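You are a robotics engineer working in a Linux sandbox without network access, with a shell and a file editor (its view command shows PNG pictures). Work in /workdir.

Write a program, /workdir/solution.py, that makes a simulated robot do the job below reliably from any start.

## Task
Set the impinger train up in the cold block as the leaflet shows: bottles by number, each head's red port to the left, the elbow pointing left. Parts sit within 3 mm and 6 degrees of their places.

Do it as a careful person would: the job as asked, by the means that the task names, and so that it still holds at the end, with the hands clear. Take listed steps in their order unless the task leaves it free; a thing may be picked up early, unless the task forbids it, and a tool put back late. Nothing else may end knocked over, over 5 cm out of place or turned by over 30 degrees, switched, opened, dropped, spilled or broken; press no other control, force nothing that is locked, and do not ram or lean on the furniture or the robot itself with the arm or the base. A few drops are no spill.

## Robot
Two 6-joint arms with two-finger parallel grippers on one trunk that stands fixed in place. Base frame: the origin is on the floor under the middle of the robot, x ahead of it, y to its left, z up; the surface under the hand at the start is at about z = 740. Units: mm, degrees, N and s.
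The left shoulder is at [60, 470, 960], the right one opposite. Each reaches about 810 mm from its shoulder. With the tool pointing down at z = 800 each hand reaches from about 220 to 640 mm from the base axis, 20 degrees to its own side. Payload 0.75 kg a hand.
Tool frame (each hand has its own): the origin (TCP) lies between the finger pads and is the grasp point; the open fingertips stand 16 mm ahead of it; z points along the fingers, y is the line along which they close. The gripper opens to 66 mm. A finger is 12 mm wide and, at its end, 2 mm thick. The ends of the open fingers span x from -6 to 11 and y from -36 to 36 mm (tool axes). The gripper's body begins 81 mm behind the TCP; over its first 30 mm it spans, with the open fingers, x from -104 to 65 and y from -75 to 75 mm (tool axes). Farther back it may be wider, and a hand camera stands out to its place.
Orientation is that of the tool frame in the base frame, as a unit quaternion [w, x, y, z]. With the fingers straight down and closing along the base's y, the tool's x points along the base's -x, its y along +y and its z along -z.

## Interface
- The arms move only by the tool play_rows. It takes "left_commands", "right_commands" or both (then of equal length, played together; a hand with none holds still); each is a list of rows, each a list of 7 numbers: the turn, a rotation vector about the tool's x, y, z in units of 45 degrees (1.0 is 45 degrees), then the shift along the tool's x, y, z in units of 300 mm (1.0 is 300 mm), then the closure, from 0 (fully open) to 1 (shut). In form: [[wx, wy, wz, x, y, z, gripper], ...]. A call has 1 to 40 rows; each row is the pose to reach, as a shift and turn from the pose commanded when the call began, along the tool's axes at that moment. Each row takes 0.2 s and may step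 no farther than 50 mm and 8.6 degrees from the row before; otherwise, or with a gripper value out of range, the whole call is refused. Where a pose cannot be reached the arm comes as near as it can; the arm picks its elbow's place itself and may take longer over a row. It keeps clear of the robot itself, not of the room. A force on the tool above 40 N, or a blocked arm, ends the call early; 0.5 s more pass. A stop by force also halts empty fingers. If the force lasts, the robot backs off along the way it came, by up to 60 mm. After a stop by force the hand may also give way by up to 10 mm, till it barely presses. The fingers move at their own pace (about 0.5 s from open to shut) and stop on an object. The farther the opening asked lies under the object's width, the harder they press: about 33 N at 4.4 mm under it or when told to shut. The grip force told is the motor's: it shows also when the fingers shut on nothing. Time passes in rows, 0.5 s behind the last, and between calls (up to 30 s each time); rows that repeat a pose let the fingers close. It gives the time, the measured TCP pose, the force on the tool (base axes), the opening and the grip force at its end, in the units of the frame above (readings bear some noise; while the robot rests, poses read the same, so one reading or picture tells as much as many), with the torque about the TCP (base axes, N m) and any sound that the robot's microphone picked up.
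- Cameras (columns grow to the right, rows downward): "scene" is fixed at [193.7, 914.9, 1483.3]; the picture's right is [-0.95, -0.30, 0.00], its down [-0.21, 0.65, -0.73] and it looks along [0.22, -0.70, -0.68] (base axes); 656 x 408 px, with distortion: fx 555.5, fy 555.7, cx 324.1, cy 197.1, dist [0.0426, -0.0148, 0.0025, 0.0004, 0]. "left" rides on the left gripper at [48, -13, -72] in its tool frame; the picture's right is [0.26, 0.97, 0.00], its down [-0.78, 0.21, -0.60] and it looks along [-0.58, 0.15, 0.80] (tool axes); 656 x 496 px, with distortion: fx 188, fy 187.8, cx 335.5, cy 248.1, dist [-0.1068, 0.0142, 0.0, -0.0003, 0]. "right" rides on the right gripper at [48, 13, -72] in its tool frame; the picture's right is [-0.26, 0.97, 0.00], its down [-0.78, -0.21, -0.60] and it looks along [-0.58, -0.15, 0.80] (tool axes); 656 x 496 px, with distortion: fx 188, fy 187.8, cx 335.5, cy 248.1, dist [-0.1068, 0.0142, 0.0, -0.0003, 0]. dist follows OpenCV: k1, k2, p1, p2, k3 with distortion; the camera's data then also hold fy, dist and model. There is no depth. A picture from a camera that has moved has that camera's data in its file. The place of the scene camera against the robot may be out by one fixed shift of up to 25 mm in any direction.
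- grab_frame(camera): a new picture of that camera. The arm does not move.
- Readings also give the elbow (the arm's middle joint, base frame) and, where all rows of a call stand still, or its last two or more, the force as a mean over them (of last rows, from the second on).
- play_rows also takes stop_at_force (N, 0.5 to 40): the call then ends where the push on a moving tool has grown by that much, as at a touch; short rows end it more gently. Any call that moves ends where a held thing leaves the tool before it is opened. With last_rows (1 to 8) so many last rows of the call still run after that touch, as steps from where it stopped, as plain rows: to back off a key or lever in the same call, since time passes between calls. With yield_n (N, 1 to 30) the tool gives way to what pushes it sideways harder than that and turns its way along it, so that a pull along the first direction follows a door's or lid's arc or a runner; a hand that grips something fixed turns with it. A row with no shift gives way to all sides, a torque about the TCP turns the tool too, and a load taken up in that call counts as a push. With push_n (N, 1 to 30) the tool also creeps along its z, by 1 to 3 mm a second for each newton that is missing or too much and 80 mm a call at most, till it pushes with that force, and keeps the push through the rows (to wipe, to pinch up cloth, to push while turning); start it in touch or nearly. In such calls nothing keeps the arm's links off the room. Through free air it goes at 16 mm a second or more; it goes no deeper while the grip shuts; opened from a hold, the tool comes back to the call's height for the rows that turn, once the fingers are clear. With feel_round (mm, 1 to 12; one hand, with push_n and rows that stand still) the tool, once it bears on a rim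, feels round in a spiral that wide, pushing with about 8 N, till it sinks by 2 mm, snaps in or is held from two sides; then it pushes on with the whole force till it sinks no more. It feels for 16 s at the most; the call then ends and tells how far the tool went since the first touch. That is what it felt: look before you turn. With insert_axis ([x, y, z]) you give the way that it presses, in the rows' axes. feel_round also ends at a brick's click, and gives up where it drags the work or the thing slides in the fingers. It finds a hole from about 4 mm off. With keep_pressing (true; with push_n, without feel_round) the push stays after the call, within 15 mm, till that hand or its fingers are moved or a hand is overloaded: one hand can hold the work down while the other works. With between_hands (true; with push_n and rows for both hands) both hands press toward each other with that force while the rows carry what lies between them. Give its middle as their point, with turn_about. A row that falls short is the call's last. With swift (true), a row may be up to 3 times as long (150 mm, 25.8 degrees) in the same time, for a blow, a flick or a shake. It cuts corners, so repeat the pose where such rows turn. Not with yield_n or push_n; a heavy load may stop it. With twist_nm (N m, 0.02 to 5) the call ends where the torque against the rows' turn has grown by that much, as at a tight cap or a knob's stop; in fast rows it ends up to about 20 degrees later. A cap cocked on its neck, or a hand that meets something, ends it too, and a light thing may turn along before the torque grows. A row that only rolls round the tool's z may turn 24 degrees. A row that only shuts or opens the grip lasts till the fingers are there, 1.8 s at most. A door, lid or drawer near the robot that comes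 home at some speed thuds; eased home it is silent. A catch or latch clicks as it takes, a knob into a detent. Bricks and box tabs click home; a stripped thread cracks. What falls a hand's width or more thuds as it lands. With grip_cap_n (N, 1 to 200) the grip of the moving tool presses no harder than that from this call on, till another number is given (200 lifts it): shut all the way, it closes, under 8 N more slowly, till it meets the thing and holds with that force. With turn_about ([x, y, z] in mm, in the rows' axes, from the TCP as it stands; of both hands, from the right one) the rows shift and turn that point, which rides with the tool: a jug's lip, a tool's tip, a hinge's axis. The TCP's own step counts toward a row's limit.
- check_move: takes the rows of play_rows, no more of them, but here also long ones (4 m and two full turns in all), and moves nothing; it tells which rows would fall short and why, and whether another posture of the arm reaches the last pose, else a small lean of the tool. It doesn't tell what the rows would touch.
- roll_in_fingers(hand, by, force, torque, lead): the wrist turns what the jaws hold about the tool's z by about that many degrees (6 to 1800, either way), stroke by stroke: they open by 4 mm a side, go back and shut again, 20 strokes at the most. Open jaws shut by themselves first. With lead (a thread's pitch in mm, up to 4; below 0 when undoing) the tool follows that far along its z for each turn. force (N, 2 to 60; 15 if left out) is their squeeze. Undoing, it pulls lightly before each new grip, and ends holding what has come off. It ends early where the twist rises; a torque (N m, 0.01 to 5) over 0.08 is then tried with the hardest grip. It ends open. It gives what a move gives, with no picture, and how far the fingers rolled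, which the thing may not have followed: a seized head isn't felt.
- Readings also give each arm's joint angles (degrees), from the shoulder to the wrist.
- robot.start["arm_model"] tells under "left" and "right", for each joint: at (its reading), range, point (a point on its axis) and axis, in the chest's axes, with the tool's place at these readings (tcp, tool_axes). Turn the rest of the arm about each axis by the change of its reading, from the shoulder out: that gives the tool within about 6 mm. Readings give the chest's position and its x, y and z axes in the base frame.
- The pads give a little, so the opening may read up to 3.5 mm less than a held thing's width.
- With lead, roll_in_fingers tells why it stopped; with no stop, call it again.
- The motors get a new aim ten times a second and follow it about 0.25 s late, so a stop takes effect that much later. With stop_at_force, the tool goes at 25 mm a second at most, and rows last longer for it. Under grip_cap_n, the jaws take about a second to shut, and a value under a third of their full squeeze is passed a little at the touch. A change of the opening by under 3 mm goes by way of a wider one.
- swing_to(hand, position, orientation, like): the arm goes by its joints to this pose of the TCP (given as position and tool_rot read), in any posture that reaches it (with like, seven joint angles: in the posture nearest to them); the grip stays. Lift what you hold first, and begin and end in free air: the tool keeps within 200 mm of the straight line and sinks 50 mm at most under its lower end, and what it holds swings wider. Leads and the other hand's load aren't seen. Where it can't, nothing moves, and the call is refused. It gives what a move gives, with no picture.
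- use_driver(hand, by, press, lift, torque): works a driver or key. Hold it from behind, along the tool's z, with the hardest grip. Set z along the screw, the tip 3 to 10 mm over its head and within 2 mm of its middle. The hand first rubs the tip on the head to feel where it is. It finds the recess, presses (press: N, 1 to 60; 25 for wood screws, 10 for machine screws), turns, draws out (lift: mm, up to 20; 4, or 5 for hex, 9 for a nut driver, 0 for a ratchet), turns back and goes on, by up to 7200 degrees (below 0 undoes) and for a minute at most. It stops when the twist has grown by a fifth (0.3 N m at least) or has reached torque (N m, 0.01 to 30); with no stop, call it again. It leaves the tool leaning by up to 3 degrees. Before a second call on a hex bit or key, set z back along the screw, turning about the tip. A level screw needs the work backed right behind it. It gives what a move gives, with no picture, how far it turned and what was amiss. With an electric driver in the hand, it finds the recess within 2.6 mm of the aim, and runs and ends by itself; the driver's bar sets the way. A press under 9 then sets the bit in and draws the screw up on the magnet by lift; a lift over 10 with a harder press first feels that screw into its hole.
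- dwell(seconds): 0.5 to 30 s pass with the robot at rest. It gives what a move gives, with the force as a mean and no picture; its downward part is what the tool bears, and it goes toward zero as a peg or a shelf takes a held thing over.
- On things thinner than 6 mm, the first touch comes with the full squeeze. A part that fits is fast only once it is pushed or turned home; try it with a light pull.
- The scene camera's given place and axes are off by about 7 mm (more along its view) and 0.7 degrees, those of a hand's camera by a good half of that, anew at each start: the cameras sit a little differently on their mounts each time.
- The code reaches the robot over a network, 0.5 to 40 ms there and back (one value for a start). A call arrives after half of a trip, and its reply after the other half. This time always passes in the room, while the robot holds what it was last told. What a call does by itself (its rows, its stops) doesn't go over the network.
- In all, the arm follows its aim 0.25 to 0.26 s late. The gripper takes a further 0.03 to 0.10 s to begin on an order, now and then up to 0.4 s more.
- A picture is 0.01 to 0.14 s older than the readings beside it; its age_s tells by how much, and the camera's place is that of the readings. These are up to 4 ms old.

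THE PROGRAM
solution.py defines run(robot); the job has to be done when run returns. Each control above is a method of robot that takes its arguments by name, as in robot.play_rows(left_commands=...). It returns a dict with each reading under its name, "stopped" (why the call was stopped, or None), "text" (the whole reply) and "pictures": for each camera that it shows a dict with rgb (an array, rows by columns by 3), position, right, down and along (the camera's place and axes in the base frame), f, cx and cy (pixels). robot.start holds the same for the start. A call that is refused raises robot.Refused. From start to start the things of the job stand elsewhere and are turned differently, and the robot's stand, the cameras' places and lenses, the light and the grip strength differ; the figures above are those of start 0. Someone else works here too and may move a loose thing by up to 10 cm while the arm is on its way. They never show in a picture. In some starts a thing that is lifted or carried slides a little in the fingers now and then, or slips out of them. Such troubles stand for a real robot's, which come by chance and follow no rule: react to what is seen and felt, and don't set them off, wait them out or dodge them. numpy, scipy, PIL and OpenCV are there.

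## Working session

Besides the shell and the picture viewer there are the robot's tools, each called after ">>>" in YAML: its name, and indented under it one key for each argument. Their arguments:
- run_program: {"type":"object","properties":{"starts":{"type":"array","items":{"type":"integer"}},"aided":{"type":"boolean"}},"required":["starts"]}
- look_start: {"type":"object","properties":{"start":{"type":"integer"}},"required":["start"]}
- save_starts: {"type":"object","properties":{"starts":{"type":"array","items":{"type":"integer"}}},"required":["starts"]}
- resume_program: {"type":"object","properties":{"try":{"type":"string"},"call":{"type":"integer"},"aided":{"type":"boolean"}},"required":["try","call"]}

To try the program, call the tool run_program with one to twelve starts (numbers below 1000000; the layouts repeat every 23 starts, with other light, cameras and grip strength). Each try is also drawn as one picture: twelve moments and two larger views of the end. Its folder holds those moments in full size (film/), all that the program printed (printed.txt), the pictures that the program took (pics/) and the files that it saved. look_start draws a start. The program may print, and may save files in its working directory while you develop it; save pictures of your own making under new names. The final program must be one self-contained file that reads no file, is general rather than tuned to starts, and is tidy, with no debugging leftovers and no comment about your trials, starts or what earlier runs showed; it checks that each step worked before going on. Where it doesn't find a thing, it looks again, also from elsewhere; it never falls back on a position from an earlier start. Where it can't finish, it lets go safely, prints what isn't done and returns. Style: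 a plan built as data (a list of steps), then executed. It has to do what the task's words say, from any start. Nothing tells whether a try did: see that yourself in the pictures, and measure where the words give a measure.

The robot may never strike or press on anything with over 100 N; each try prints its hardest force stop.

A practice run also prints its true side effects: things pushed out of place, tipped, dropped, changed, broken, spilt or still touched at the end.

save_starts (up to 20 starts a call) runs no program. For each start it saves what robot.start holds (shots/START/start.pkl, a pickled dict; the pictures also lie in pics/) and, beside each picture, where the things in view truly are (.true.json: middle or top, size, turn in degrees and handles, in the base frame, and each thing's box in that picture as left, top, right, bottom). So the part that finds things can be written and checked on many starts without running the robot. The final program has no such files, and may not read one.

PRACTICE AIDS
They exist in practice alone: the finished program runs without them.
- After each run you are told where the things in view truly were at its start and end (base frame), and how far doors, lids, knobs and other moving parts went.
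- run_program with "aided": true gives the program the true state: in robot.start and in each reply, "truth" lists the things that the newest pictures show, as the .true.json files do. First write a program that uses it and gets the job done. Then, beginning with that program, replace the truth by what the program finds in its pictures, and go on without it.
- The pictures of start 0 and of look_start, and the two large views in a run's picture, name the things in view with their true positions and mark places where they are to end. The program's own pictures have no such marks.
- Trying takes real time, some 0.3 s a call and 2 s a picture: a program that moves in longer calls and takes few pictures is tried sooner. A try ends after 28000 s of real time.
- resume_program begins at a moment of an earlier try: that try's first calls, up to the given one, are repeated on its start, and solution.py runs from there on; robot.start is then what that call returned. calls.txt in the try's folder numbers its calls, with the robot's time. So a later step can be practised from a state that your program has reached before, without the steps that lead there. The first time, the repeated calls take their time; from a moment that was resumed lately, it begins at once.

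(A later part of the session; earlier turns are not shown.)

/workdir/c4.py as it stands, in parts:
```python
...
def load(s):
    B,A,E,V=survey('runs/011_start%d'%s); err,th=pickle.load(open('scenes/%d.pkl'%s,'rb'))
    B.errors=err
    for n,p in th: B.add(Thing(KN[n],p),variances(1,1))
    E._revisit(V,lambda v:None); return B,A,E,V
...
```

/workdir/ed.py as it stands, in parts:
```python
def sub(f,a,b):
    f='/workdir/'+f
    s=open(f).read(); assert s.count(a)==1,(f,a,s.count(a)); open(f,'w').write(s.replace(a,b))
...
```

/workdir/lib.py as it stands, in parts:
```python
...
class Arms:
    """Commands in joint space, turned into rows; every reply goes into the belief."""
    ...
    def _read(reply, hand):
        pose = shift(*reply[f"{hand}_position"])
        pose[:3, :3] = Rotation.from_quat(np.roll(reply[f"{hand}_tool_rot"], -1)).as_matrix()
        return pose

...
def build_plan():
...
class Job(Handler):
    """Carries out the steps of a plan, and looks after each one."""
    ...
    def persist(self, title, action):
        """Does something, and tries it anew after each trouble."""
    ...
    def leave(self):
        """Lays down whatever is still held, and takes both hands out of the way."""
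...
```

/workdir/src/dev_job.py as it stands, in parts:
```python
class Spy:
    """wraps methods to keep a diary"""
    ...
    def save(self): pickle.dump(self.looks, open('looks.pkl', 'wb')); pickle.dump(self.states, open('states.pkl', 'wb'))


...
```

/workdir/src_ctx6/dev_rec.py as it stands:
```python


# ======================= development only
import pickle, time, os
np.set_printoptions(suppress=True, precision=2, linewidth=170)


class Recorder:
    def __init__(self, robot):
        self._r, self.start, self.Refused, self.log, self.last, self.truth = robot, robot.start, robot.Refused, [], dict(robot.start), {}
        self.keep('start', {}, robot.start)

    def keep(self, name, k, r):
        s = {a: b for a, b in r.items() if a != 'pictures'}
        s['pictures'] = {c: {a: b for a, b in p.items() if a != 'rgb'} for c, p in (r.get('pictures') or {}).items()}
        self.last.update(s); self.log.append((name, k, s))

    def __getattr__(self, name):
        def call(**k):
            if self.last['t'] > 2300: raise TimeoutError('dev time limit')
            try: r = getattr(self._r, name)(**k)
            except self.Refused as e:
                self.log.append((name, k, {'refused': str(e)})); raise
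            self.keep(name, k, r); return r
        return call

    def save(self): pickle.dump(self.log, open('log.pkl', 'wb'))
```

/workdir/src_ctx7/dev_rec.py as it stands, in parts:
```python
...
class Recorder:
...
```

```bash
cd /workdir && cat src/s8_eyes.py && grep -n "" runs/020_start5/diary.txt | sed -n 1,60p | cut -c1-200
```

```text
# ---------------------------------------------------------------- looking

SLIDING, NUDGING = variances(0.25, 0.5), variances(0.04, 0.02)     # how far things may go between two looks
DOUBTS = 2                     # after so many pictures that fail to show a thing it is checked


class Eyes:
    """Takes pictures with the hand cameras and keeps the belief in line with them."""

    def __init__(self, arms, belief):
        self.arms, self.belief = arms, belief
        self.suspects = []         # (merit, kind, place) of what might be there but wasn't made out
        self.area = WORKSPACE      # where parts are sought
        self.vacated = []          # (kind, place) of things that turned out not to be there
        self.grey = dict.fromkeys(HANDS, np.full(3, 120.0, np.float32))

    def bodies(self, without=None):
        return [(t.kind.shape, self.belief.place(t)) for t in self.belief.things if t is not without]

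    def of_kind(self, kind):
        return [thing for thing in self.belief.things if thing.kind is kind]

    def shoot(self, hand):
        view = View(self.arms.picture(hand), self.belief.camera(hand))
        view.hand, view.opening, view.grey = hand, self.arms.width[hand], self.grey[hand]
        view.readings = dict(self.belief.reading)
        view.balance()
        self.grey[hand] = view.grey
        self._aim(view)
        return view

    def _aim(self, view):
        """Gives a view the camera's and the hands' places as now believed."""
        other = OTHER[view.hand]
        view.pose = self.belief.camera(view.hand)
        view.robot_parts = [(finger_looks(view.opening), self.belief.tool(view.hand))] + self.arms.bodies(other)

    def _revisit(self, views, visit):
        """Goes through earlier views as if the arms stood where they were taken."""
        now = dict(self.belief.reading)
        for view in views:
            for hand in HANDS:
                self.belief.arm_moved(hand, view.readings[hand])
            self._aim(view)
            visit(view)
        for hand in HANDS:
            self.belief.arm_moved(hand, now[hand])

    def see_fingers(self, view):
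        """Finds how the camera sits on its hand from where it sees the fingertips."""
        fingers = Thing(Kind("fingers", finger_looks(view.opening), (), ()), np.eye(4))
        fingers.holder, view.robot_parts = view.hand, []
        spread = self.belief.spread(fingers, view.hand)
        fit = fit_shape([view], fingers.kind.shape, self.belief.place(fingers), spread + variances(0.3, 0.1), [])
        if fit and fit.support > 0.8:
            self.belief.see(fingers, view.hand, fit, variances(0.8, 1.0))
        self._aim(view)

    def fit(self, view, thing, spread):
        """The thing's outline fitted near where it is believed to be, or None if it is out of sight."""
        shape, pose = thing.kind.shape, self.belief.place(thing)
        reach = norm(moved(pose, shape.middle) - view.eye)
        if reach > 260 + 2 * shape.size or not view.project(moved(pose, marks(shape)[0]))[1].any():
            return None
        others = self.bodies(thing)
        if np.trace(spread[:3, :3]) ** 0.5 + np.trace(spread[3:, 3:]) ** 0.5 * RAD * shape.size < reach / 25:
            return fit_shape([view], shape, pose, spread, others)
        best = None
        for seed, scale in enumerate((1, 2, 4)):
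            start = climb([view], shape, pose, scale * spread, 5 + seed, 120, seed)[1]
            fit = fit_shape([view], shape, start, spread / 4, others)
            best = fit if best is None or (fit and fit.support > best.support) else best
            if best is None or best.support > 0.8:
                break
        return best

    def track(self, view, thing, astray=None):
        """Fits a thing where it is believed to be or, failing that, up to astray (mm, degrees) from there.

        True if it is there, False if not, None if the view doesn't tell.
        """
        middle = thing.kind.shape.middle
        spread = 1.5 * self.belief.spread(thing, view.hand) + about(thing.pose, middle, 0.3, 0.2)
        fit = self.fit(view, thing, spread)
        if astray and fit and fit.support < 0.88:
            wide = about(thing.pose, middle, *astray)
            other = self.fit(view, thing, spread + wide)
            if other and other.support > max(0.7, fit.support + 0.1) and other.count > fit.count:
                self.belief.loosen(thing, wide)
                fit = other
        self.last_fit = fit
        if fit is None or fit.expected < 25 or abs(fit.support - 0.53) < 0.12:
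            return None
        if fit.support > 0.53:
            self._take_in(view, thing, fit)
        thing.doubts = 0 if fit.support > 0.53 else thing.doubts + 1
        return thing.doubts == 0

    def look(self, hand, watched=()):
        """Takes a picture and tracks all that it shows, the watched things with more care. Returns the verdicts."""
        view, verdicts = self.shoot(hand), {}
        for thing in sorted(self.belief.things, key=lambda t: (t.holder != hand, -t.kind.shape.size)):
            self.belief.loosen(thing, SLIDING if thing.holder else NUDGING)
            verdicts[thing] = self.track(view, thing, (5, 10) if thing.holder or thing in watched else None)
        return verdicts

    def review(self, views, things):
        """Tracks things through earlier views, and forgets those that the views show to be gone."""
        verdicts = {thing: [] for thing in things}
        self._revisit(views, lambda view: [verdicts[thing].append(self.track(view, thing)) for thing in things])
        for thing, found in verdicts.items():
            if True in found:
                thing.doubts = 0
            elif found.count(False) >= DOUBTS:
                self.belief.remove(thing)

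    def _take_in(self, view, thing, fit):
        shape = thing.kind.shape
        sight = np.r_[shape.middle - moved(inverse(fit.pose), view.eye), 0, 0, 0]
        floor = about(fit.pose, shape.middle, 0.1 + norm(sight) / 1200, (6 + norm(sight) / 20) / shape.size)
        self.belief.see(thing, view.hand, fit, floor + np.outer(sight, sight) * 0.006 ** 2)
        self._aim(view)

    def find(self, views, kind):
        """Adds the things of a kind that the belief lacks and that the views show beyond the known ones."""
        known, found, things = self.bodies(), [], []
        for colour in kind.keys:
            for seed in seeds(views, kind, colour, self.area):
                clear = clearest(views, seed, 4, colour)
                taken = any(kind.shape.distance(moved(inverse(f.pose), seed[None])) < 8 for _, f in found if f.support > 0.7)
                result = identify(clear, kind, colour, seed, known) if clear and not taken else None
                vacated = any(other is kind and norm(place - seed) < 45 for other, place in self.vacated)
                if result and result[1].support > (0.66 if vacated else 0.55) and result[1].expected > 40:
                    found.append(result)
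                elif result:
                    self.suspects.append((result[0], kind, seed))
            if sum(fit.support > 0.7 for _, fit in found) >= self.lacking(kind):
                break
        for _, fit in sorted(found, key=lambda f: -f[0]):
            points = moved(fit.pose, marks(kind.shape)[0])
            inside = [(shape.distance(moved(inverse(pose), points)) < (1 if shape is kind.shape else -2)).mean()
                      for shape, pose in self.bodies()]
            if self.lacking(kind) and max(inside, default=0) < 0.15:
                things.append(Thing(kind, fit.pose))
                self.belief.add(things[-1], about(fit.pose, kind.shape.middle, 3, min(6, 200 / kind.shape.size)))
        return things

    def lacking(self, kind):
        return kind.count - len(self.of_kind(kind))

    def find_block(self, views):
        """Finds the block roughly in all views, then calibrates the arms on it view by view."""
        belief = self.belief
        self._revisit([v for hand in HANDS for v in [v for v in views if v.hand == hand][:3]], self.see_fingers)
        self._revisit(views, lambda view: None)
        rough = [found for seed in seeds(views, BLOCK, BLUE)
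                 for found in rough_poses(clearest(views, seed, 8) or views, BLOCK, BLUE, seed, 1, (0.1, 0.1, 10))]
        loose, fits = variances((25, 25, 0.2), (0.03, 0.03, 6)), []
        for _, pose, _ in sorted(rough, key=lambda c: -c[0])[:4]:
            block = Thing(BLOCK, self._flat(pose))
            for view in clearest(views, pose[:3, 3], 3):
                self._revisit([view], lambda v: fits.append((self.fit(v, block, loose + belief.spread(block, v.hand)), v)))
        fits = [(fit, view) for fit, view in fits if fit and fit.support > 0.85 and fit.count > 100]
        if not fits:
            return None
        fit, first = max(fits, key=lambda f: f[0].count * f[0].support ** 4)
        block = Thing(BLOCK, self._flat(fit.pose))
        belief.add(block, loose)
        self._revisit([first], lambda view: self._take_in(view, block, fit))
        ranked = sorted((view for view in views if view is not first), key=lambda view: -shown(view, BLOCK.shape, block.pose))
        self._revisit(ranked, lambda view: self.track(view, block))
        block.doubts = 0
        return block

    @staticmethod
    def _flat(pose):
        return shift(*pose[:2, 3], TABLE) @ spin(2, np.degrees(np.arctan2(pose[1, 0], pose[0, 0])))

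    def find_all(self, views, wanted=(RACK, BOARD, *PARTS)):
        """Looks for all that the belief lacks; the larger things calibrate the arms for the smaller."""
        self.suspects = []
        for group in ([RACK, BOARD, ICE_PACK] + BOTTLES, [DRYER, ELBOW, BRIDGE], [HEAD]):
            kinds, things, rest = [kind for kind in group if kind in wanted and self.lacking(kind)], [], []
            if kinds:
                self._revisit(views, lambda view: rest.append(view.without(self.bodies())))
            for kind in kinds:
                things += self.find(rest, kind) if kind.holds else self.find_plate(views, kind)
            if things:
                self._revisit(views, lambda view: [self.track(view, thing) for thing in things])

    def find_plate(self, views, kind):
        pose = plate_pose(views, kind)
        if pose is None:
            return []
        thing = Thing(kind, pose)
        self.belief.add(thing, variances((4, 4, 0.6), (0.1, 0.1, 1.5)))
        return [thing]
1:   0.0 #0 swing left
2:   2.1 #1 swing right
3:  44.9 #28 lacking ['head']
4:  44.9 #28 search ['head']
5:  89.1 #34 lacking ['head']
6: 119.0 #42 lacking ['head']
7: 154.9 #50 lacking []
8: 154.9 #50 hemmed in head [587. -63. 768.]
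9: 154.9 #50 route 12.8 left h5 o20 [587. -63. 768.] tilt 88 pitch 49 skew 0 [-69.  40.  55.]
10: 182.2 #54   look colk:0.95/73(0.5,0.0) head:NO0.39/88(0.0,0.0) head:NO0.15/64(0.0,0.0)
11: 183.4 #55 confirm head
12: 185.8 #57   look colk:1.00/105(0.5,0.1) head:0.73/123(1.7,0.8)
13: 185.8 #57 hemmed in head [586. -64. 767.]
14: 185.8 #57 route 14.0 left h4 o20 [586. -64. 767.] tilt 89 pitch 50 skew 1 [-39.  22.  83.]
15: 194.9 #59   look colk:0.96/78(0.2,0.1) head:NO0.16/77(0.0,0.0)
16: 198.6 #61   trim 1 [ 1.  -1.3  2.6] -> [-0.3 -0.3  0.6] 0.4 deg across 0.5
17: 198.6 #62   look colk:0.95/77(0.2,0.1) head:NO0.15/60(0.0,0.0)
18: 202.1 #64   trim 1 [ 1.2 -1.1  3.4] -> [0.4 0.5 1.2] 0.4 deg across 0.8
19: 204.3 #65   shut 6 0.0
20: 207.5 #67 confirm head
21: 210.1 #69   look colk:1.00/105(0.6,0.2) head:0.81/134(1.5,6.4)
22: 210.1 #69 hemmed in head [586. -63. 768.]
23: 210.1 #69 route 15.1 left h5 o20 [586. -63. 768.] tilt 84 pitch 56 skew 2 [-69.  40.  55.]
24: 220.1 #71   look colk:0.94/94(0.5,0.1) head:NO0.11/69(0.0,0.0)
25: 221.9 #72   trim 0 [0.5 0.2 1.6] -> [0.5 0.2 1.6] 0.2 deg across 0.6
26: 221.9 #73   look colk:0.99/79(0.8,0.2) head:NO0.09/61(0.0,0.0)
27: 225.4 #75   trim 1 [ 0.4 -1.6  2.3] -> [ 0.  -0.2  0.5] 0.5 deg across 0.1
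28: 228.2 #76   shut 6 0.0
29: 231.4 #78 confirm head
30: 234.4 #80   look colk:1.00/105(0.3,0.1) head:0.82/126(4.6,2.4)
31: 234.4 #80 hemmed in head [587. -64. 765.]
32: 234.4 #80 route 17.6 left h6 o44 [587. -64. 765.] tilt 82 pitch 60 skew 5 [-69.  40.  83.]
33: 244.4 #83   look colk:0.95/99(0.5,0.1) head:NO0.12/97(0.0,0.0)
34: 248.2 #85   trim 1 [ 1.9 -0.5  3.3] -> [0.8 0.4 0.5] 0.4 deg across 0.8
35: 248.2 #86   look colk:?0.63/57(0.0,0.0) head:NO0.12/92(0.0,0.0)
36: 251.7 #88   trim 1 [ 1.1 -1.   3.1] -> [0.7 0.2 1.1] 0.7 deg across 0.6
37: 253.8 #89   shut 24 25.5
38: 258.9 #93   look *head:NO0.14/185(0.0,0.0) colk:0.98/66(0.3,0.1)
39: 261.2 #94   shut 0 25.1
40: 264.8 #95 confirm head
41: 268.8 #97   look colk:1.00/272(0.3,0.1) *head:0.85/194(7.3,16.7)
42: 276.0 #99   look colk:1.00/248(4.3,0.3) *head:0.82/166(8.9,12.6)
43: 276.0 #99 put_down
44: 297.2 #105   trim 3 [-1.1 -2.  -9.7] -> [-4.4 -2.1 -9.7] 0.9 deg across 0.8
45: 300.4 #108   look colk:0.92/52(0.9,0.1) head:?0.43/122(0.0,0.0)
46: 300.4 #108 confirm head
47: 304.4 #110   look head:0.90/186(25.6,43.5)
48: 304.4 #110 ===== ice pack into slot 1 cpu 79
49: 304.4 #110 route 0.9 left h5 o34 [609. 483. 742.] tilt 0 pitch 0 skew 0 [ 0.  0. 55.]
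50: 309.6 #113   look icek:1.00/53(0.1,0.2) head:NO0.20/180(0.0,0.0)
51: 313.1 #115   trim 1 [-0.7  1.7  1. ] -> [0.4 0.2 1.4] 0.9 deg across 0.2
52: 313.1 #116   look icek:1.00/60(0.2,0.1) head:NO0.18/122(0.0,0.0)
53: 316.4 #118   trim 1 [0.2 0.6 2.6] -> [-1.2 -0.3 -1.2] 0.4 deg across 0.8
54: 318.3 #119   shut 20 19.4
55: 320.1 #121   look *icek:1.00/51(0.6,1.0) head:NO0.25/171(0.0,0.0)
56: 320.1 #121 route 0.3 left h5 o34
57: 322.3 #122 TROUBLE in do the left arm stopped: stopped in row 7 (left hand): the held thing left the tool; the commanded pose is now the measured one
58: 322.3 #122 swing left
59: 324.9 #124   shut 0 0.0
60: 324.9 #124 LOSE ice pack
```

```bash
cd /workdir && export OMP_NUM_THREADS=1 && cat > src/dev_x2.py <<'E'


def run(robot):
    robot = Recorder(robot)
    job = Job(robot, build_plan()); spy = Spy(robot, job)
    job.ATTEMPTS = 4
    try:
        try:
            job.clear_the_way = lambda: None
            job.persist('ready', job.prepare)
            for step in job.plan[:2]: job.persist(step.title, functools.partial(job.do, step))
        except Trouble as e: print('END', e)
        job.leave()
    except TimeoutError as e: print('END', e)
    finally: robot.save(); spy.save(); print('t', robot.last['t'], 'cpu %.0f' % time.process_time())
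E
python build.py src/dev_rec.py src/dev_job.py src/dev_x2.py; sed -n 120,128p runs/020_start5/calls.txt | cut -c1-150
```

```text
120 320.1 s play_rows
121 320.1 s grab_frame
122 322.3 s play_rows
123 323.0 s swing_to
124 324.9 s play_rows
125 326.7 s play_rows
126 326.7 s grab_frame
127 329.8 s play_rows
128 329.8 s grab_frame
```

>>> resume_program:
  try: "020_start5"
  call: 123
  aided: true

```text
start 5: the program crashed; ended at 463 s after 68 calls; force stops 0; side effects: none; picture: runs/026_start5/film.png
truly, at the start (base frame, mm): cold block middle [495.0, 120.0, 763.0], turned -33.0 degrees; red impinger bottle middle [351.0, 469.0, 790.0], turned -179.0 degrees; yellow impinger bottle middle [484.0, 347.0, 790.0], turned -31.0 degrees; green impinger bottle middle [345.0, 307.0, 790.0], turned -52.0 degrees; purple impinger bottle middle [575.0, 347.0, 790.0], turned -61.0 degrees; impinger head middle [288.0, -118.0, 756.0], turned 6.0 degrees; impinger head middle [418.0, -63.0, 758.0], turned -158.0 degrees; impinger head middle [561.0, -80.0, 761.0], turned -60.0 degrees; impinger head middle [609.0, -63.0, 758.0], turned 130.0 degrees; bridge tube middle [718.0, -282.0, 765.0], turned -68.0 degrees; bridge tube middle [532.0, -292.0, 765.0], turned 1.0 degrees; bridge tube middle [376.0, -230.0, 773.0], turned 58.0 degrees; inlet elbow middle [294.0, -315.0, 759.0], turned -53.0 degrees; drying tube middle [628.0, -350.0, 780.0], turned 125.0 degrees; ice pack middle [597.0, 485.0, 777.0], turned -173.0 degrees; ice pack middle [642.0, 342.0, 777.0], turned -87.0 degrees
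truly, at the end (base frame, mm): cold block middle [495.0, 120.0, 763.0], turned -33.0 degrees; red impinger bottle middle [351.0, 469.0, 790.0], turned -179.0 degrees; yellow impinger bottle middle [484.0, 347.0, 790.0], turned -31.0 degrees; green impinger bottle middle [345.0, 307.0, 790.0], turned -52.0 degrees; purple impinger bottle middle [575.0, 347.0, 790.0], turned -61.0 degrees; impinger head middle [288.0, -118.0, 756.0], turned 6.0 degrees; impinger head middle [418.0, -63.0, 758.0], turned -158.0 degrees; impinger head middle [609.0, -63.0, 758.0], turned 130.0 degrees; bridge tube middle [718.0, -282.0, 765.0], turned -68.0 degrees; bridge tube middle [532.0, -292.0, 765.0], turned 1.0 degrees; bridge tube middle [376.0, -230.0, 773.0], turned 58.0 degrees; inlet elbow middle [294.0, -315.0, 759.0], turned -53.0 degrees; drying tube middle [628.0, -350.0, 780.0], turned 125.0 degrees; ice pack middle [632.0, 494.0, 750.0], turned -143.0 degrees; ice pack middle [455.0, 185.0, 787.0], turned -33.0 degrees; head rack middle [473.0, -110.0, 786.0], turned -90.0 degrees
t 463.2 cpu 33
Traceback (most recent call last):
  File "solution.py", line 2961, in run
    for step in job.plan[:2]: job.persist(step.title, functools.partial(job.do, step))
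                              ~~~~~~~~~~~^^^^^^^^^^^^^^^^^^^^^^^^^^^^^^^^^^^^^^^^^^^^^
  File "solution.py", line 2765, in persist
    return action()
  File "solution.py", line 2875, in call
    try: r = fn(*a, **k)
             ~~^^^^^^^^^
  File "solution.py", line 2740, in do
    legs = self.make_room(things, seat_of(step, self.block))
  File "solution.py", line 2653, in make_room
    cost, legs = self.planner.route(things, seat)
                 ~~~~~~~~~~~~~~~~~~^^^^^^^^^^^^^^
  File "solution.py", line 2879, in call
    if post: post(r, *a, **k)
             ~~~~^^^^^^^^^^^^
  File "solution.py", line 2903, in post_route
    self.say('route %.1f' % cost, ' > '.join(map(d, legs)), *(() if l.thing.holder else (P[:3, 3].round(), 'tilt %.0f pitch %.0f skew %.0f' % (angle_between(P[:3, 2], Z), angle_between((P @ l.reach)[:3, 2], -Z), angle_between(l.reach[:3, 1], l.grasp.pose[:3, 1])), l.way_out[-1].round())))
                                                                                                                                                                                                                                                                         ~~~~~~~~~^^^^
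TypeError: 'NoneType' object is not subscriptable
```

```bash
cd /workdir && export OMP_NUM_THREADS=1 && python - <<'E'
from ed import *
sub('src/dev_job.py',"l.way_out[-1].round()","l.way_out is not None and l.way_out[-1].round()")
E
python build.py src/dev_rec.py src/dev_job.py src/dev_x2.py; tail -5 runs/026_start5/diary.txt | cut -c1-200; tail -3 runs/026_start5/calls.txt
```

```text
 459.7 #62   look *icek:0.74/90(0.1,0.2) colk:0.99/142(0.1,0.1) head:NO0.30/156(0.0,0.0)
 463.2 #64     line [  9.   -7.5 -68.2   0.7   1.   -0.1] F [4.5, -2.3, -1.9] 
 463.2 #65   look colk:0.97/256(0.3,0.1) icek:0.83/77(1.0,1.5)
 463.2 #65   SEAT [ 2.  -0.1 -0.4] 2.0 deg
 463.2 #65 ===== ice pack into slot 2 cpu 32
189 461.3 s play_rows
190 463.2 s play_rows
191 463.2 s grab_frame
```

>>> resume_program:
  try: "020_start5"
  call: 123
  aided: true

```text
start 5: the program ran to its end; ended at 1011 s after 288 calls; force stops 0; side effects: none; picture: runs/027_start5/film.png
truly, at the start (base frame, mm): cold block middle [495.0, 120.0, 763.0], turned -33.0 degrees; red impinger bottle middle [351.0, 469.0, 790.0], turned -179.0 degrees; yellow impinger bottle middle [484.0, 347.0, 790.0], turned -31.0 degrees; green impinger bottle middle [345.0, 307.0, 790.0], turned -52.0 degrees; purple impinger bottle middle [575.0, 347.0, 790.0], turned -61.0 degrees; impinger head middle [288.0, -118.0, 756.0], turned 6.0 degrees; impinger head middle [418.0, -63.0, 758.0], turned -158.0 degrees; impinger head middle [561.0, -80.0, 761.0], turned -60.0 degrees; impinger head middle [609.0, -63.0, 758.0], turned 130.0 degrees; bridge tube middle [718.0, -282.0, 765.0], turned -68.0 degrees; bridge tube middle [532.0, -292.0, 765.0], turned 1.0 degrees; bridge tube middle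 [376.0, -230.0, 773.0], turned 58.0 degrees; inlet elbow middle [294.0, -315.0, 759.0], turned -53.0 degrees; drying tube middle [628.0, -350.0, 780.0], turned 125.0 degrees; ice pack middle [597.0, 485.0, 777.0], turned -173.0 degrees; ice pack middle [642.0, 342.0, 777.0], turned -87.0 degrees
truly, at the end (base frame, mm): cold block middle [495.0, 120.0, 763.0], turned -33.0 degrees; red impinger bottle middle [351.0, 469.0, 790.0], turned -179.0 degrees; yellow impinger bottle middle [484.0, 347.0, 790.0], turned -31.0 degrees; green impinger bottle middle [345.0, 307.0, 790.0], turned -52.0 degrees; purple impinger bottle middle [575.0, 347.0, 790.0], turned -61.0 degrees; impinger head middle [288.0, -118.0, 756.0], turned 6.0 degrees; impinger head middle [418.0, -63.0, 758.0], turned -158.0 degrees; impinger head middle [459.0, 571.0, 782.0], turned -62.0 degrees; impinger head middle [609.0, -63.0, 758.0], turned 130.0 degrees; bridge tube middle [718.0, -282.0, 765.0], turned -68.0 degrees; bridge tube middle [532.0, -292.0, 765.0], turned 1.0 degrees; bridge tube middle [376.0, -230.0, 773.0], turned 58.0 degrees; inlet elbow middle [294.0, -315.0, 759.0], turned -53.0 degrees; drying tube middle [628.0, -350.0, 780.0], turned 125.0 degrees; ice pack middle [590.0, 603.0, 750.0], turned -152.0 degrees; ice pack middle [455.0, 185.0, 787.0], turned -33.0 degrees
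the head is gone from where it was
ice pack into slot 2: the ice pack has escaped the fingers
ice pack into slot 2: the ice pack has escaped the fingers
ice pack into slot 2: the ice pack has escaped the fingers
the ice pack is gone from where it was
ice pack into slot 2: the ice pack has escaped the fingers
END gave up on this: ice pack into slot 2
t 1011.4 cpu 99
```

```bash
cd /workdir && grep -n "slot 2" runs/027_start5/diary.txt | head -2; awk '/slot 2/{f=1} f' runs/027_start5/diary.txt | grep -v "trim" | cut -c1-170 | head -70; cat h3.py; python h3.py 027_start5 "ice pack" 60 300
```

```text
29: 518.8 #76 ===== ice pack into slot 2 cpu 41
52: 737.0 #156 ===== ice pack into slot 2 cpu 74
 518.8 #76 ===== ice pack into slot 2 cpu 41
 518.8 #76 confirm head
 522.0 #78   look colk:0.94/33(0.3,0.1) head:NO0.17/205(0.0,0.0)
 527.5 #80   look colk:1.00/191(1.3,0.1) head:?0.46/224(0.0,0.0)
 535.1 #82   look colk:1.00/72(0.4,0.1) head:NO0.20/215(0.0,0.0)
 535.1 #82 LOSE head
 535.1 #82 search ['head']
 551.4 #88 lacking ['head']
 592.5 #112 lacking ['head']
 620.1 #119 lacking ['head']
 649.8 #127 lacking ['head']
 682.6 #135 lacking ['head']
 682.6 #135 route 10.4 left h12 o66 [623. 522. 751.] tilt 90 pitch 19 skew 0 False
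 682.6 #135 STAND_UP left [623. 522. 751.] 20
 698.1 #139   look icek:0.99/150(2.0,1.1)
 699.9 #141   look icek:1.00/126(0.9,0.6)
 719.8 #148 confirm ice pack
 724.2 #150   look icek:?0.65/168(0.0,0.0)
 727.6 #152   look icek:0.72/164(56.2,8.2)
 731.7 #154   look icek:NO0.16/103(0.0,0.0)
 737.0 #156   look icek:NO0.37/192(0.0,0.0)
 737.0 #156 ===== ice pack into slot 2 cpu 74
 737.0 #156 route 1.8 left h3 o34 [622. 517. 703.] tilt 7 pitch 16 skew 0 [ 0.  0. 55.]
 741.3 #159   look icek:NO0.29/80(0.0,0.0)
 744.9 #162   look icek:NO0.15/73(0.0,0.0)
 756.2 #168   shut 20 0.1
 757.6 #169 TROUBLE in do the ice pack has escaped the fingers
 757.6 #169 TROUBLE in do the ice pack has escaped the fingers
 759.5 #170 ===== ice pack into slot 2 cpu 74
 759.5 #170 confirm ice pack
 761.8 #172   look icek:?0.58/162(0.0,0.0)
 765.2 #174   look icek:0.65/166(5.6,8.4)
 765.2 #174 route 3.3 left h11 o34 [621. 524. 700.] tilt 16 pitch 34 skew 0 [ 0.  0. 55.]
 770.1 #176   look icek:NO0.08/60(0.0,0.0)
 771.8 #178   look icek:NO0.11/80(0.0,0.0)
 782.9 #184   shut 20 0.1
 784.2 #185 TROUBLE in do the ice pack has escaped the fingers
 786.1 #186 ===== ice pack into slot 2 cpu 75
 786.1 #186 confirm ice pack
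 788.7 #188   look icek:0.65/169(16.6,18.3)
 788.7 #188 route 10.4 left h10 o34 [618. 543. 701.] tilt 33 pitch 38 skew 0 [ 0.  0. 55.]
 791.6 #190   look icek:NO0.12/78(0.0,0.0)
 795.4 #193   look icek:NO0.11/82(0.0,0.0)
 801.7 #196   shut 20 0.0
 803.0 #197 TROUBLE in do the ice pack has escaped the fingers
 805.0 #198 ===== ice pack into slot 2 cpu 76
 805.0 #198 confirm ice pack
 807.9 #200   look icek:NO0.34/165(0.0,0.0)
 812.5 #202   look icek:NO0.20/86(0.0,0.0)
 816.5 #204   look colk:0.94/53(1.6,0.2) icek:?0.55/120(0.0,0.0)
 816.5 #204 LOSE ice pack
 816.5 #204 search ['ice pack', 'head']
 829.4 #210 lacking ['head']
 867.4 #234 lacking ['head']
 899.2 #241 lacking ['head']
 927.6 #249 lacking []
 927.6 #249 route 9.9 left h12 o66 [654. 540. 752.] tilt 90 pitch 19 skew 0 False
 927.6 #249 STAND_UP left [654. 540. 752.] 20
 941.9 #253   look icek:0.97/148(0.8,0.4)
 945.5 #256   look icek:1.00/129(0.6,0.3)
 961.0 #263 confirm ice pack
 966.0 #265   look icek:?0.64/163(0.0,0.0)
 970.4 #267   look icek:0.72/171(67.9,15.5)
 974.8 #269   look icek:NO0.17/76(0.0,0.0)
 979.5 #271   look icek:0.83/155(4.8,21.1)
 979.5 #271 ===== ice pack into slot 2 cpu 98
 979.5 #271 route 6.1 left h11 o34 [600. 589. 699.] tilt 32 pitch 33 skew 3 [ 0.  0. 55.]
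 986.4 #274   look icek:NO0.28/130(0.0,0.0)
 988.3 #276   look icek:NO0.27/127(0.0,0.0)
1004.6 #282   shut 20 0.1
import pickle,sys,numpy as np
def truths(folder,name,lo=0,hi=1e9):
    L=pickle.load(open('runs/%s/log.pkl'%folder,'rb')); last=None
    for i,(n,k,r) in enumerate(L):
        if n=='grab_frame' and lo<=i<=hi and 'truth' in r:
            T=r['truth']; T=T['things'] if isinstance(T,dict) else T
            c=sorted((tuple(int(x) for x in t['centre']),int(t.get('tilt',0)),int(t.get('yaw',0))) for t in T if name in t['name'])
            if c!=last: print(i,c)
            last=c
if __name__=='__main__': truths(sys.argv[1],sys.argv[2],*map(int,sys.argv[3:]))
61 [((632, 494, 750), 90, -143), ((638, 344, 828), 1, -88)]
63 [((452, 185, 849), 0, -33), ((632, 494, 750), 90, -143)]
66 [((454, 187, 827), 1, -33), ((632, 494, 750), 90, -143)]
73 [((455, 185, 788), 0, -33), ((632, 494, 750), 90, -143)]
76 [((455, 185, 787), 0, -33), ((632, 494, 750), 90, -143)]
150 [((455, 185, 787), 0, -33), ((605, 515, 750), 90, -146)]
172 [((455, 185, 787), 0, -33), ((614, 525, 750), 90, -148)]
188 [((455, 185, 787), 0, -33), ((619, 541, 750), 90, -143)]
200 [((455, 185, 787), 0, -33), ((619, 565, 750), 90, -134)]
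204 [((455, 185, 787), 0, -33), ((617, 569, 750), 90, -137)]
265 [((455, 185, 787), 0, -33), ((592, 585, 750), 90, -141)]
```

```bash
cd /workdir && export OMP_NUM_THREADS=1 && cat > w10.py <<'E'
from lk import *
L=pickle.load(open('runs/%s/log.pkl'%sys.argv[1],'rb')); h=sys.argv[2]
for i in range(int(sys.argv[3]),int(sys.argv[4])):
    n,k,r=L[i]
    if n=='grab_frame': print(i,'pic'); continue
    T=Arms._read(r,h)
    print(i,n,len(k.get(h+'_commands',[])),r['t'],T[:3,3].round(1),'z',T[:3,2].round(2),'y',T[:3,1].round(2),'w',r[h+'_width'],r[h+'_finger_force'],'F',r[h+'_contact_force'],r['stopped'])
E
python w10.py 027_start5 left 138 149; python w10.py 027_start5 left 254 264; cat runs/025_start9/printed.txt | cut -c1-200 | head -60
```

```text
138 play_rows 3 698.1 [636.5 465.  828.4] z [ 0.03  0.3  -0.95] y [-0.63  0.74  0.21] w 66.1 0.0 F [-2.9, 1.0, 0.4] None
139 pic
140 play_rows 6 699.9 [635.5 479.7 789.3] z [ 0.03  0.3  -0.95] y [-0.64  0.74  0.21] w 66.1 0.1 F [1.7, -1.1, 0.5] None
141 pic
142 play_rows 4 701.3 [637.8 486.6 769.4] z [ 0.03  0.3  -0.95] y [-0.64  0.74  0.21] w 66.1 0.0 F [-8.3, 0.6, 0.9] None
143 play_rows 9 703.6 [637.2 487.  768.2] z [ 0.02  0.31 -0.95] y [-0.63  0.75  0.23] w 66.1 0.1 F [5.2, -1.6, 26.1] None
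144 play_rows 3 709.5 [636.6 488.8 768.2] z [ 0.02  0.31 -0.95] y [-0.63  0.74  0.23] w 61.2 11.5 F [1.7, 0.0, 30.0] None
145 play_rows 27 715.4 [593.6 546.1 806.7] z [ 0.69 -0.53 -0.5 ] y [-0.34  0.38 -0.86] w 60.3 8.0 F [5.7, -2.3, 13.6] None
146 play_rows 3 716.7 [590.6 549.  804. ] z [ 0.68 -0.53 -0.5 ] y [-0.34  0.38 -0.86] w 66.1 0.3 F [3.6, -1.6, 13.0] None
147 play_rows 3 717.9 [591.  550.6 817.8] z [ 0.68 -0.52 -0.51] y [-0.34  0.39 -0.86] w 66.1 0.0 F [4.1, 1.9, -2.8] None
148 play_rows 7 719.8 [548.6 581.6 854.7] z [ 0.68 -0.52 -0.51] y [-0.33  0.4  -0.86] w 66.1 0.1 F [3.2, 2.5, -3.2] None
254 play_rows 6 943.6 [609.5 540.4 790.8] z [-0.01  0.3  -0.95] y [-0.71  0.67  0.22] w 66.0 0.1 F [1.5, -0.1, 1.5] None
255 play_rows 7 945.5 [607.6 540.4 791.2] z [-0.02  0.3  -0.95] y [-0.71  0.67  0.22] w 66.0 0.0 F [-3.1, -0.6, 0.0] None
256 pic
257 play_rows 4 946.9 [609.3 546.7 770.8] z [-0.01  0.3  -0.96] y [-0.71  0.67  0.21] w 66.0 0.1 F [-4.7, -0.1, 1.7] None
258 play_rows 9 949.2 [608.5 546.9 768.2] z [-0.01  0.31 -0.95] y [-0.7   0.68  0.23] w 66.0 0.1 F [-1.6, -1.6, 26.5] None
259 play_rows 3 950.5 [607.6 548.9 768.6] z [-0.02  0.31 -0.95] y [-0.7   0.68  0.24] w 60.8 10.9 F [-1.8, -0.8, 28.7] None
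260 play_rows 27 956.5 [561.5 602.3 807.2] z [ 0.73 -0.45 -0.51] y [-0.39  0.34 -0.86] w 59.4 7.6 F [5.5, -2.5, 15.0] None
261 play_rows 3 958.0 [557.6 605.7 804.2] z [ 0.73 -0.45 -0.51] y [-0.39  0.34 -0.86] w 66.2 0.0 F [4.1, -0.8, 13.0] None
262 play_rows 3 959.1 [557.3 606.9 816.4] z [ 0.73 -0.45 -0.51] y [-0.39  0.34 -0.86] w 66.2 0.0 F [2.2, 1.7, -3.3] None
263 play_rows 7 961.0 [512.1 634.6 855.1] z [ 0.74 -0.45 -0.51] y [-0.38  0.34 -0.86] w 66.2 0.0 F [3.4, 2.1, -1.9] None
flat at [ 391.17 -538.93  750.89] ([392.0, -536.0, 750.0], 90, -12.0)
(np.float64(0.11246263899588814), -1, 0) [ -2.  24. 122. -20.  38.  25.] [-47.  40. 103.  43.  80. -61.]
(np.float64(inf), -1, 180) [  -2.   23.  123.  -20.   38. -155.] [-48.  40. 104.  43.  80. 118.]
(np.float64(inf), 1, 0) [-20.  23. 123.  20.  37. 154.] [  25.   40.  104.  -42.   81. -120.]
(np.float64(0.9544443236584945), 1, 180) [-20.  24. 122.  20.  38. -26.] [ 24.  41. 102. -43.  81.  59.]
pressed [-0.69 -0.47 -0.05  0.02  0.02 -0.18] [2.4, 1.1, 15.0]
closed 62.6 13.2 ([392.0, -535.0, 750.0], 90, -12.0)
15 [-1.38 -0.79 -0.3   0.38  0.15 -0.57] 58.2 4.2 [0.5, 0.7, 2.8] ([392.0, -541.0, 759.0], 76, -12.0)
30 [ 1.45  0.1   4.51  0.24 -0.45 -0.38] 56.7 0.1 [-2.8, 0.8, 3.3] ([389.0, -549.0, 750.0], 90, -11.0)
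45 [ 0.96 -0.12  4.85  0.7  -0.4  -0.39] 56.4 0.0 [-2.9, 3.1, 5.2] ([389.0, -555.0, 750.0], 90, -12.0)
60 [-1.08  1.35  3.86  0.67 -0.17 -0.37] 55.4 0.1 [-1.9, 3.4, 11.4] ([389.0, -558.0, 750.0], 90, -12.0)
75 [-1.18 -1.36  4.34  0.52 -0.37 -0.54] 55.8 0.0 [-1.8, 5.5, 7.7] ([387.0, -568.0, 750.0], 90, -12.0)
90 [-0.54 -1.38  5.08  0.53 -0.33 -0.38] 55.9 0.1 [-1.7, 5.0, 8.5] ([383.0, -587.0, 750.0], 90, -12.0)
after ([383.0, -588.0, 750.0], 90, -12.0)
flat at [ 381.23 -591.21  749.47] ([383.0, -588.0, 750.0], 90, -12.0)
(np.float64(inf), -1, 0) [-29.  24. 120.  18.  40. 148.] [  18.   37.  110.  -47.   75. -120.]
(np.float64(0.4226654507194473), -1, 180) [-29.  25. 119.  18.  41. -31.] [ 18.  38. 109. -48.  76.  60.]
(np.float64(0.11246263899588814), 1, 0) [-11.  23. 122. -21.  36.  18.] [-53.  44.  94.  39.  86. -60.]
(np.float64(inf), 1, 180) [ -11.   23.  124.  -22.   36. -162.] [-53.  43.  96.  39.  86. 119.]
pressed [-0.82 -1.22  0.56 -0.01 -0.03 -0.2 ] [1.4, -0.1, 21.3]
closed 62.0 14.0 ([383.0, -587.0, 750.0], 90, -12.0)
15 [-0.54 -1.71  0.59  0.15 -0.24 -0.96] 60.5 10.0 [-2.1, 2.5, 15.2] ([382.0, -591.0, 758.0], 76, -12.0)
30 [-1.18 -2.64  1.05  0.12 -0.38 -1.09] 60.5 9.6 [-4.9, 4.3, 18.7] ([381.0, -597.0, 766.0], 61, -12.0)
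45 [-1.95 -2.94  0.86  0.15 -0.09 -0.92] 60.4 10.1 [-2.8, 4.5, 20.8] ([380.0, -605.0, 772.0], 46, -12.0)
60 [-2.05 -3.68  0.91  0.23 -0.06 -1.07] 60.4 9.9 [-3.5, 5.1, 22.2] ([378.0, -614.0, 777.0], 31, -12.0)
75 [-4.12 -8.24  2.93 -0.33 -0.24 -1.39] 60.3 9.7 [-1.9, 7.5, 20.1] ([377.0, -624.0, 778.0], 22, -12.0)
90 [-2.48 -2.02  0.15 -0.07  0.23 -0.36] 60.4 9.8 [-2.8, 2.2, 24.4] ([373.0, -641.0, 778.0], 7, -12.0)
after ([372.0, -645.0, 778.0], 0, -12.0)
```

```bash
cd /workdir && export OMP_NUM_THREADS=1 && python h3.py 027_start5 "head" 240 300 | cut -c1-200; cat src/s7_search.py
```

```text
241 [((288, -118, 756), 79, 6), ((418, -63, 758), 83, -158), ((459, 571, 782), 129, -62), ((609, -63, 758), 83, 130)]


# ---------------------------------------------------------------- finding things in pictures

def _merits():
    """What it says for a pose if a surface of one colour (row) shows as another (column)."""
    merit = np.full((len(COLOURS), len(COLOURS)), -0.4)
    merit[:, GREY], merit[:, WHITE], merit[:, BLACK] = -1, -0.7, 0
    np.fill_diagonal(merit, 1)
    merit[WHITE, GREY], merit[ORANGE, YELLOW], merit[YELLOW, ORANGE] = -0.6, 0.3, 0.3
    merit[PALE] = merit[WHITE]
    return merit


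MERIT = _merits()
WORKSPACE, WHOLE_TABLE = ((255, 820), (-570, 650)), ((240, 860), (-740, 800))


@functools.lru_cache(maxsize=None)
def marks(shape):
    """Some points of a shape's coloured skin; each colour gets a fair say."""
    points, normals, colours = shape.skin(max(2.5, shape.size / 20))
    chosen, weights = [], []
    for colour in set(colours) - {GREY, GLASS, PLAIN}:
        own = np.flatnonzero(colours == colour)
        some = np.random.default_rng(0).permutation(own)[:int(7 * len(own) ** 0.5)]
        chosen += list(some)
        weights += [len(own) ** 0.5 / len(some) * (1 if colour >= RED else 0.2)] * len(some)
    return points[chosen], normals[chosen], colours[chosen], np.array(weights) / sum(weights)


def agreement(views, shape, poses):
    """For each pose, how well the pictures show the shape's colours where it would have them."""
    points, normals, colours, weights = marks(shape)
    world, facing = moved(poses, points), normals @ np.swapaxes(poses[:, :3, :3], 1, 2)
    score = np.zeros(len(poses))
    for view in views:
        uv, inside = view.project(world)
        column, row = np.moveaxis(np.where(inside[..., None], uv + 0.5, 0).astype(int), -1, 0)
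        area = np.maximum((facing * unit(view.eye - world)).sum(-1), 0)
        score += (area * inside * MERIT[colours, view.labels[row, column]]) @ weights
    return 4 * score / len(views)


def climb(views, shape, pose, spread, rounds=4, draws=70, seed=0):
    """Random search from a pose for better agreement. Returns the agreement and the pose."""
    rng, root = np.random.default_rng(seed), np.linalg.cholesky(spread)
    centre = np.zeros(6)
    for scale in 0.6 ** np.arange(rounds):
        twists = centre + scale * rng.normal(size=(draws, 6)) @ root.T * np.linspace(0, 1.3, draws)[:, None] ** 0.5
        scores = agreement(views, shape, pose @ poses_of(twists)) - 0.005 * (np.linalg.solve(root, twists.T) ** 2).sum(0)
        best = np.argsort(-scores)[:4]
        centre = twists[best].mean(0)
    return scores[best[0]], pose @ pose_of(centre)


def about(pose, point, mm, degrees):
    """Covariance in a pose's axes of errors that are given in base axes about one of its points."""
    carry = adjoint(inverse(pose) @ shift(*moved(pose, point)))
    return carry @ variances(mm, degrees) @ carry.T


def tally(views, colour, heights, area):
    """On a grid over the table: the points, how many views show the colour there, and their share."""
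    xs, ys = (np.arange(*span, 5.0) for span in area)
    grid = np.stack(np.meshgrid(xs, ys, TABLE + np.array(heights), indexing="ij"), -1)
    votes, voters = np.zeros((2, *grid.shape[:3]), np.float32)
    for view in views:
        mask = cv2.dilate((view.labels == colour).astype(np.uint8), np.ones((3, 3), np.uint8)) > 0
        near = np.nonzero(norm(grid - view.eye, axis=-1) < 540)
        uv, inside = view.project(grid[near])
        column, row = np.where(inside[:, None], uv + 0.5, 0).astype(int).T
        votes[near] += inside & mask[row, column]
        voters[near] += inside & (mask | (view.labels != BLACK))[row, column]
    return grid, votes, votes / (voters + 0.7)


def seeds(views, kind, colour, area=WORKSPACE):
    """Places where several views agree on one of a kind's colours."""
    points, _, colours = kind.shape.skin(4.0)
    blur = points[colours == colour].std(0).max() / 8 + 0.7
    grid, votes, share = tally(views, colour, kind.heights, area)
    weight = np.where(votes >= min(2, len(views)), share ** 3, 0)
    flat = cv2.GaussianBlur(weight.max(2), (0, 0), blur)
    peaks = np.argwhere((flat >= cv2.dilate(flat, np.ones((5, 5), np.uint8))) & (flat > 0.004))
    found = []
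    for i, j in sorted(peaks, key=lambda p: -flat[tuple(p)]):
        levels = weight[max(i - 2, 0):i + 3, max(j - 2, 0):j + 3].sum((0, 1)) ** 2 + 1e-9
        seed = np.r_[grid[i, j, 0, :2], grid[i, j, :, 2] @ levels / levels.sum()]
        if len(found) < 3 + 3 * kind.count and all(norm(seed - other) > 15 for other in found):
            found.append(seed)
    return found


def plate_pose(views, kind, cell=3.0):
    """Where a pale rectangular top lies: the views are laid over each other at its height and its rim is sought."""
    xs, ys = (np.arange(low - 60, high + 60, cell) for low, high in WORKSPACE)
    grid = np.stack(np.meshgrid(xs, ys, [TABLE + kind.heights[0]], indexing="ij"), -1)[:, :, 0]
    slopes, total = 0, 0.3
    for view in views:
        uv, inside = view.project(grid)
        level = view.colours(uv).min(-1)
        slope = np.array(np.gradient(cv2.GaussianBlur(np.log(level + 0.1), (0, 0), 0.7)))
        weight = cv2.erode((inside & (level > 0.5)).astype(np.uint8), np.ones((3, 3), np.uint8))
        weight = weight / (1 + (norm(grid - view.eye, axis=-1) / 350) ** 4)
        slopes, total = slopes + weight * slope / (norm(slope, axis=0) + 0.03), total + weight
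    slopes = [cv2.GaussianBlur(np.float32(slope / total), (0, 0), 0.8) for slope in slopes]
    half, best = kind.shape.high[:2], (0.2, None)
    steps = cell * np.arange(-(norm(half) // cell) - 2, norm(half) // cell + 3)
    around = np.stack(np.meshgrid(steps, steps, indexing="ij"), -1)
    for yaw in range(0, 180, 2):
        plate = np.clip(0.5 - (np.abs(around @ spin(2, yaw)[:2, :2]) - half).max(-1) / cell, 0, 1)
        score = sum(cv2.filter2D(slope, -1, np.float32(rim), borderType=cv2.BORDER_CONSTANT)
                    for slope, rim in zip(slopes, np.gradient(plate))) * cell / (4 * half.sum())
        i, j = np.unravel_index(score.argmax(), score.shape)
        if score[i, j] > best[0]:
            best = score[i, j], shift(xs[i], ys[j], TABLE) @ spin(2, yaw)
    return best[1]


def clearest(views, point, count, colour=None):
    """The views that show a point nearest and unhidden, above all those that have the colour there."""
    around = np.array(list(itertools.product((-5, 0, 5), repeat=3)))

    def distance(view):
        uv, inside = view.project(point + np.vstack([around, 3 * around]))
        column, row = (uv[inside] + 0.5).astype(int).T
        clear = (~view.dark[row, column]).sum() / len(uv) * (1 if colour in view.labels[row, column] else 0.7)
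        return norm(point - view.eye) / (clear ** 2 + 0.01)
    ranked = sorted((distance(view), i) for i, view in enumerate(views))
    return [views[i] for far, i in ranked[:count] if far < 1800]


def shown(view, shape, pose):
    """How much a view shows of a shape: its visible share over its distance squared."""
    uv, inside = view.project(moved(pose, marks(shape)[0]))
    column, row = (uv[inside] + 0.5).astype(int).T
    return (~view.dark[row, column]).sum() / len(uv) * (300 / norm(moved(pose, shape.middle) - view.eye)) ** 2


def guesses(kind, colour, seed):
    """Every way that a thing may rest with that colour at the seed; and that colour's points on it."""
    points, _, colours = kind.shape.skin(4.0)
    key = points[colours == colour].mean(0)
    poses = []
    for rest in kind.rests:
        upright_and_alike = rest[2, 2] > 0.99 and len(kind.turns) > 1
        headings = np.arange(0, kind.turns[1] if upright_and_alike else 360, 15)
        pose = spin(2, headings) @ rest
        pose[:, :2, 3] = seed[:2] - (pose[:, :3, :3] @ key)[:, :2]
        pose[:, 2, 3] = TABLE - (points @ rest[2, :3]).min()
        poses.append(pose)
        above = seed[2] - moved(pose[0], key)[2]
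        if kind.holds and 5 < above < (200 if rest[2, 2] > 0.99 else BLOCK_TOP + 10):
            poses.append(shift(z=above) @ pose)
    return np.concatenate(poses), points[colours == colour]


def rough_poses(views, kind, colour, seed, height, degrees):
    """Poses near a seed that agree best with the views' colours: score, pose and spread, best first."""
    poses, patch = guesses(kind, colour, seed)
    mm, found = 4 + 0.6 * patch.std(0).max(), []
    for pose in poses[np.argsort(-agreement(views, kind.shape, poses))]:
        if len(found) < 6 and all(difference(kind, pose, other)[1] > 35 for other in found):
            found.append(pose)
    spreads = [about(pose, patch.mean(0), (mm, mm, height), degrees) for pose in found]
    return sorted(((*climb(views, kind.shape, p, s), s) for p, s in zip(found, spreads)), key=lambda c: -c[0])


def identify(views, kind, colour, seed, known):
    """The best fit of a kind near a seed, with its merit, or None."""
    rough, best = rough_poses(views, kind, colour, seed, 4, (6, 6, 8)), None
    for score, pose, spread in rough[:3]:
        if score > max(0.1, 0.7 * rough[0][0]):
            score, pose = climb(views, kind.shape, pose, spread / 3, 5, 90)
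            fit = fit_shape(views, kind.shape, pose, spread / 6, known)
            if fit and 0.3 < fit.support < 0.75:
                fit = fit_shape(views, kind.shape, fit.pose, spread / 6, known)
            if fit and (best is None or fit.support + score / 2 > best[0]):
                best = fit.support + score / 2, fit
    if best and kind in BOTTLES:
        over = shift(z=sum(BAND)) @ spin(0, 180)
        other = fit_shape(views, kind.shape, best[1].pose @ over, about(best[1].pose @ over, Z * BAND[1], 0.5, 2), known)
        if other and other.count / other.expected > best[1].count / best[1].expected:
            best = best[0], other
    return best


def difference(kind, pose, other, point=0 * Z):
    """Distance at a point and angle between two poses of a thing, leaving out turns that keep it the same."""
    gap = inverse(other) @ pose
    distance = norm(moved(gap, point) - point)
    if len(kind.turns) > 2:
        return distance, angle_between(gap[:3, 2], Z)
    return distance, min(norm(twist_of(gap @ spin(2, turn))[3:]) for turn in kind.turns)
```

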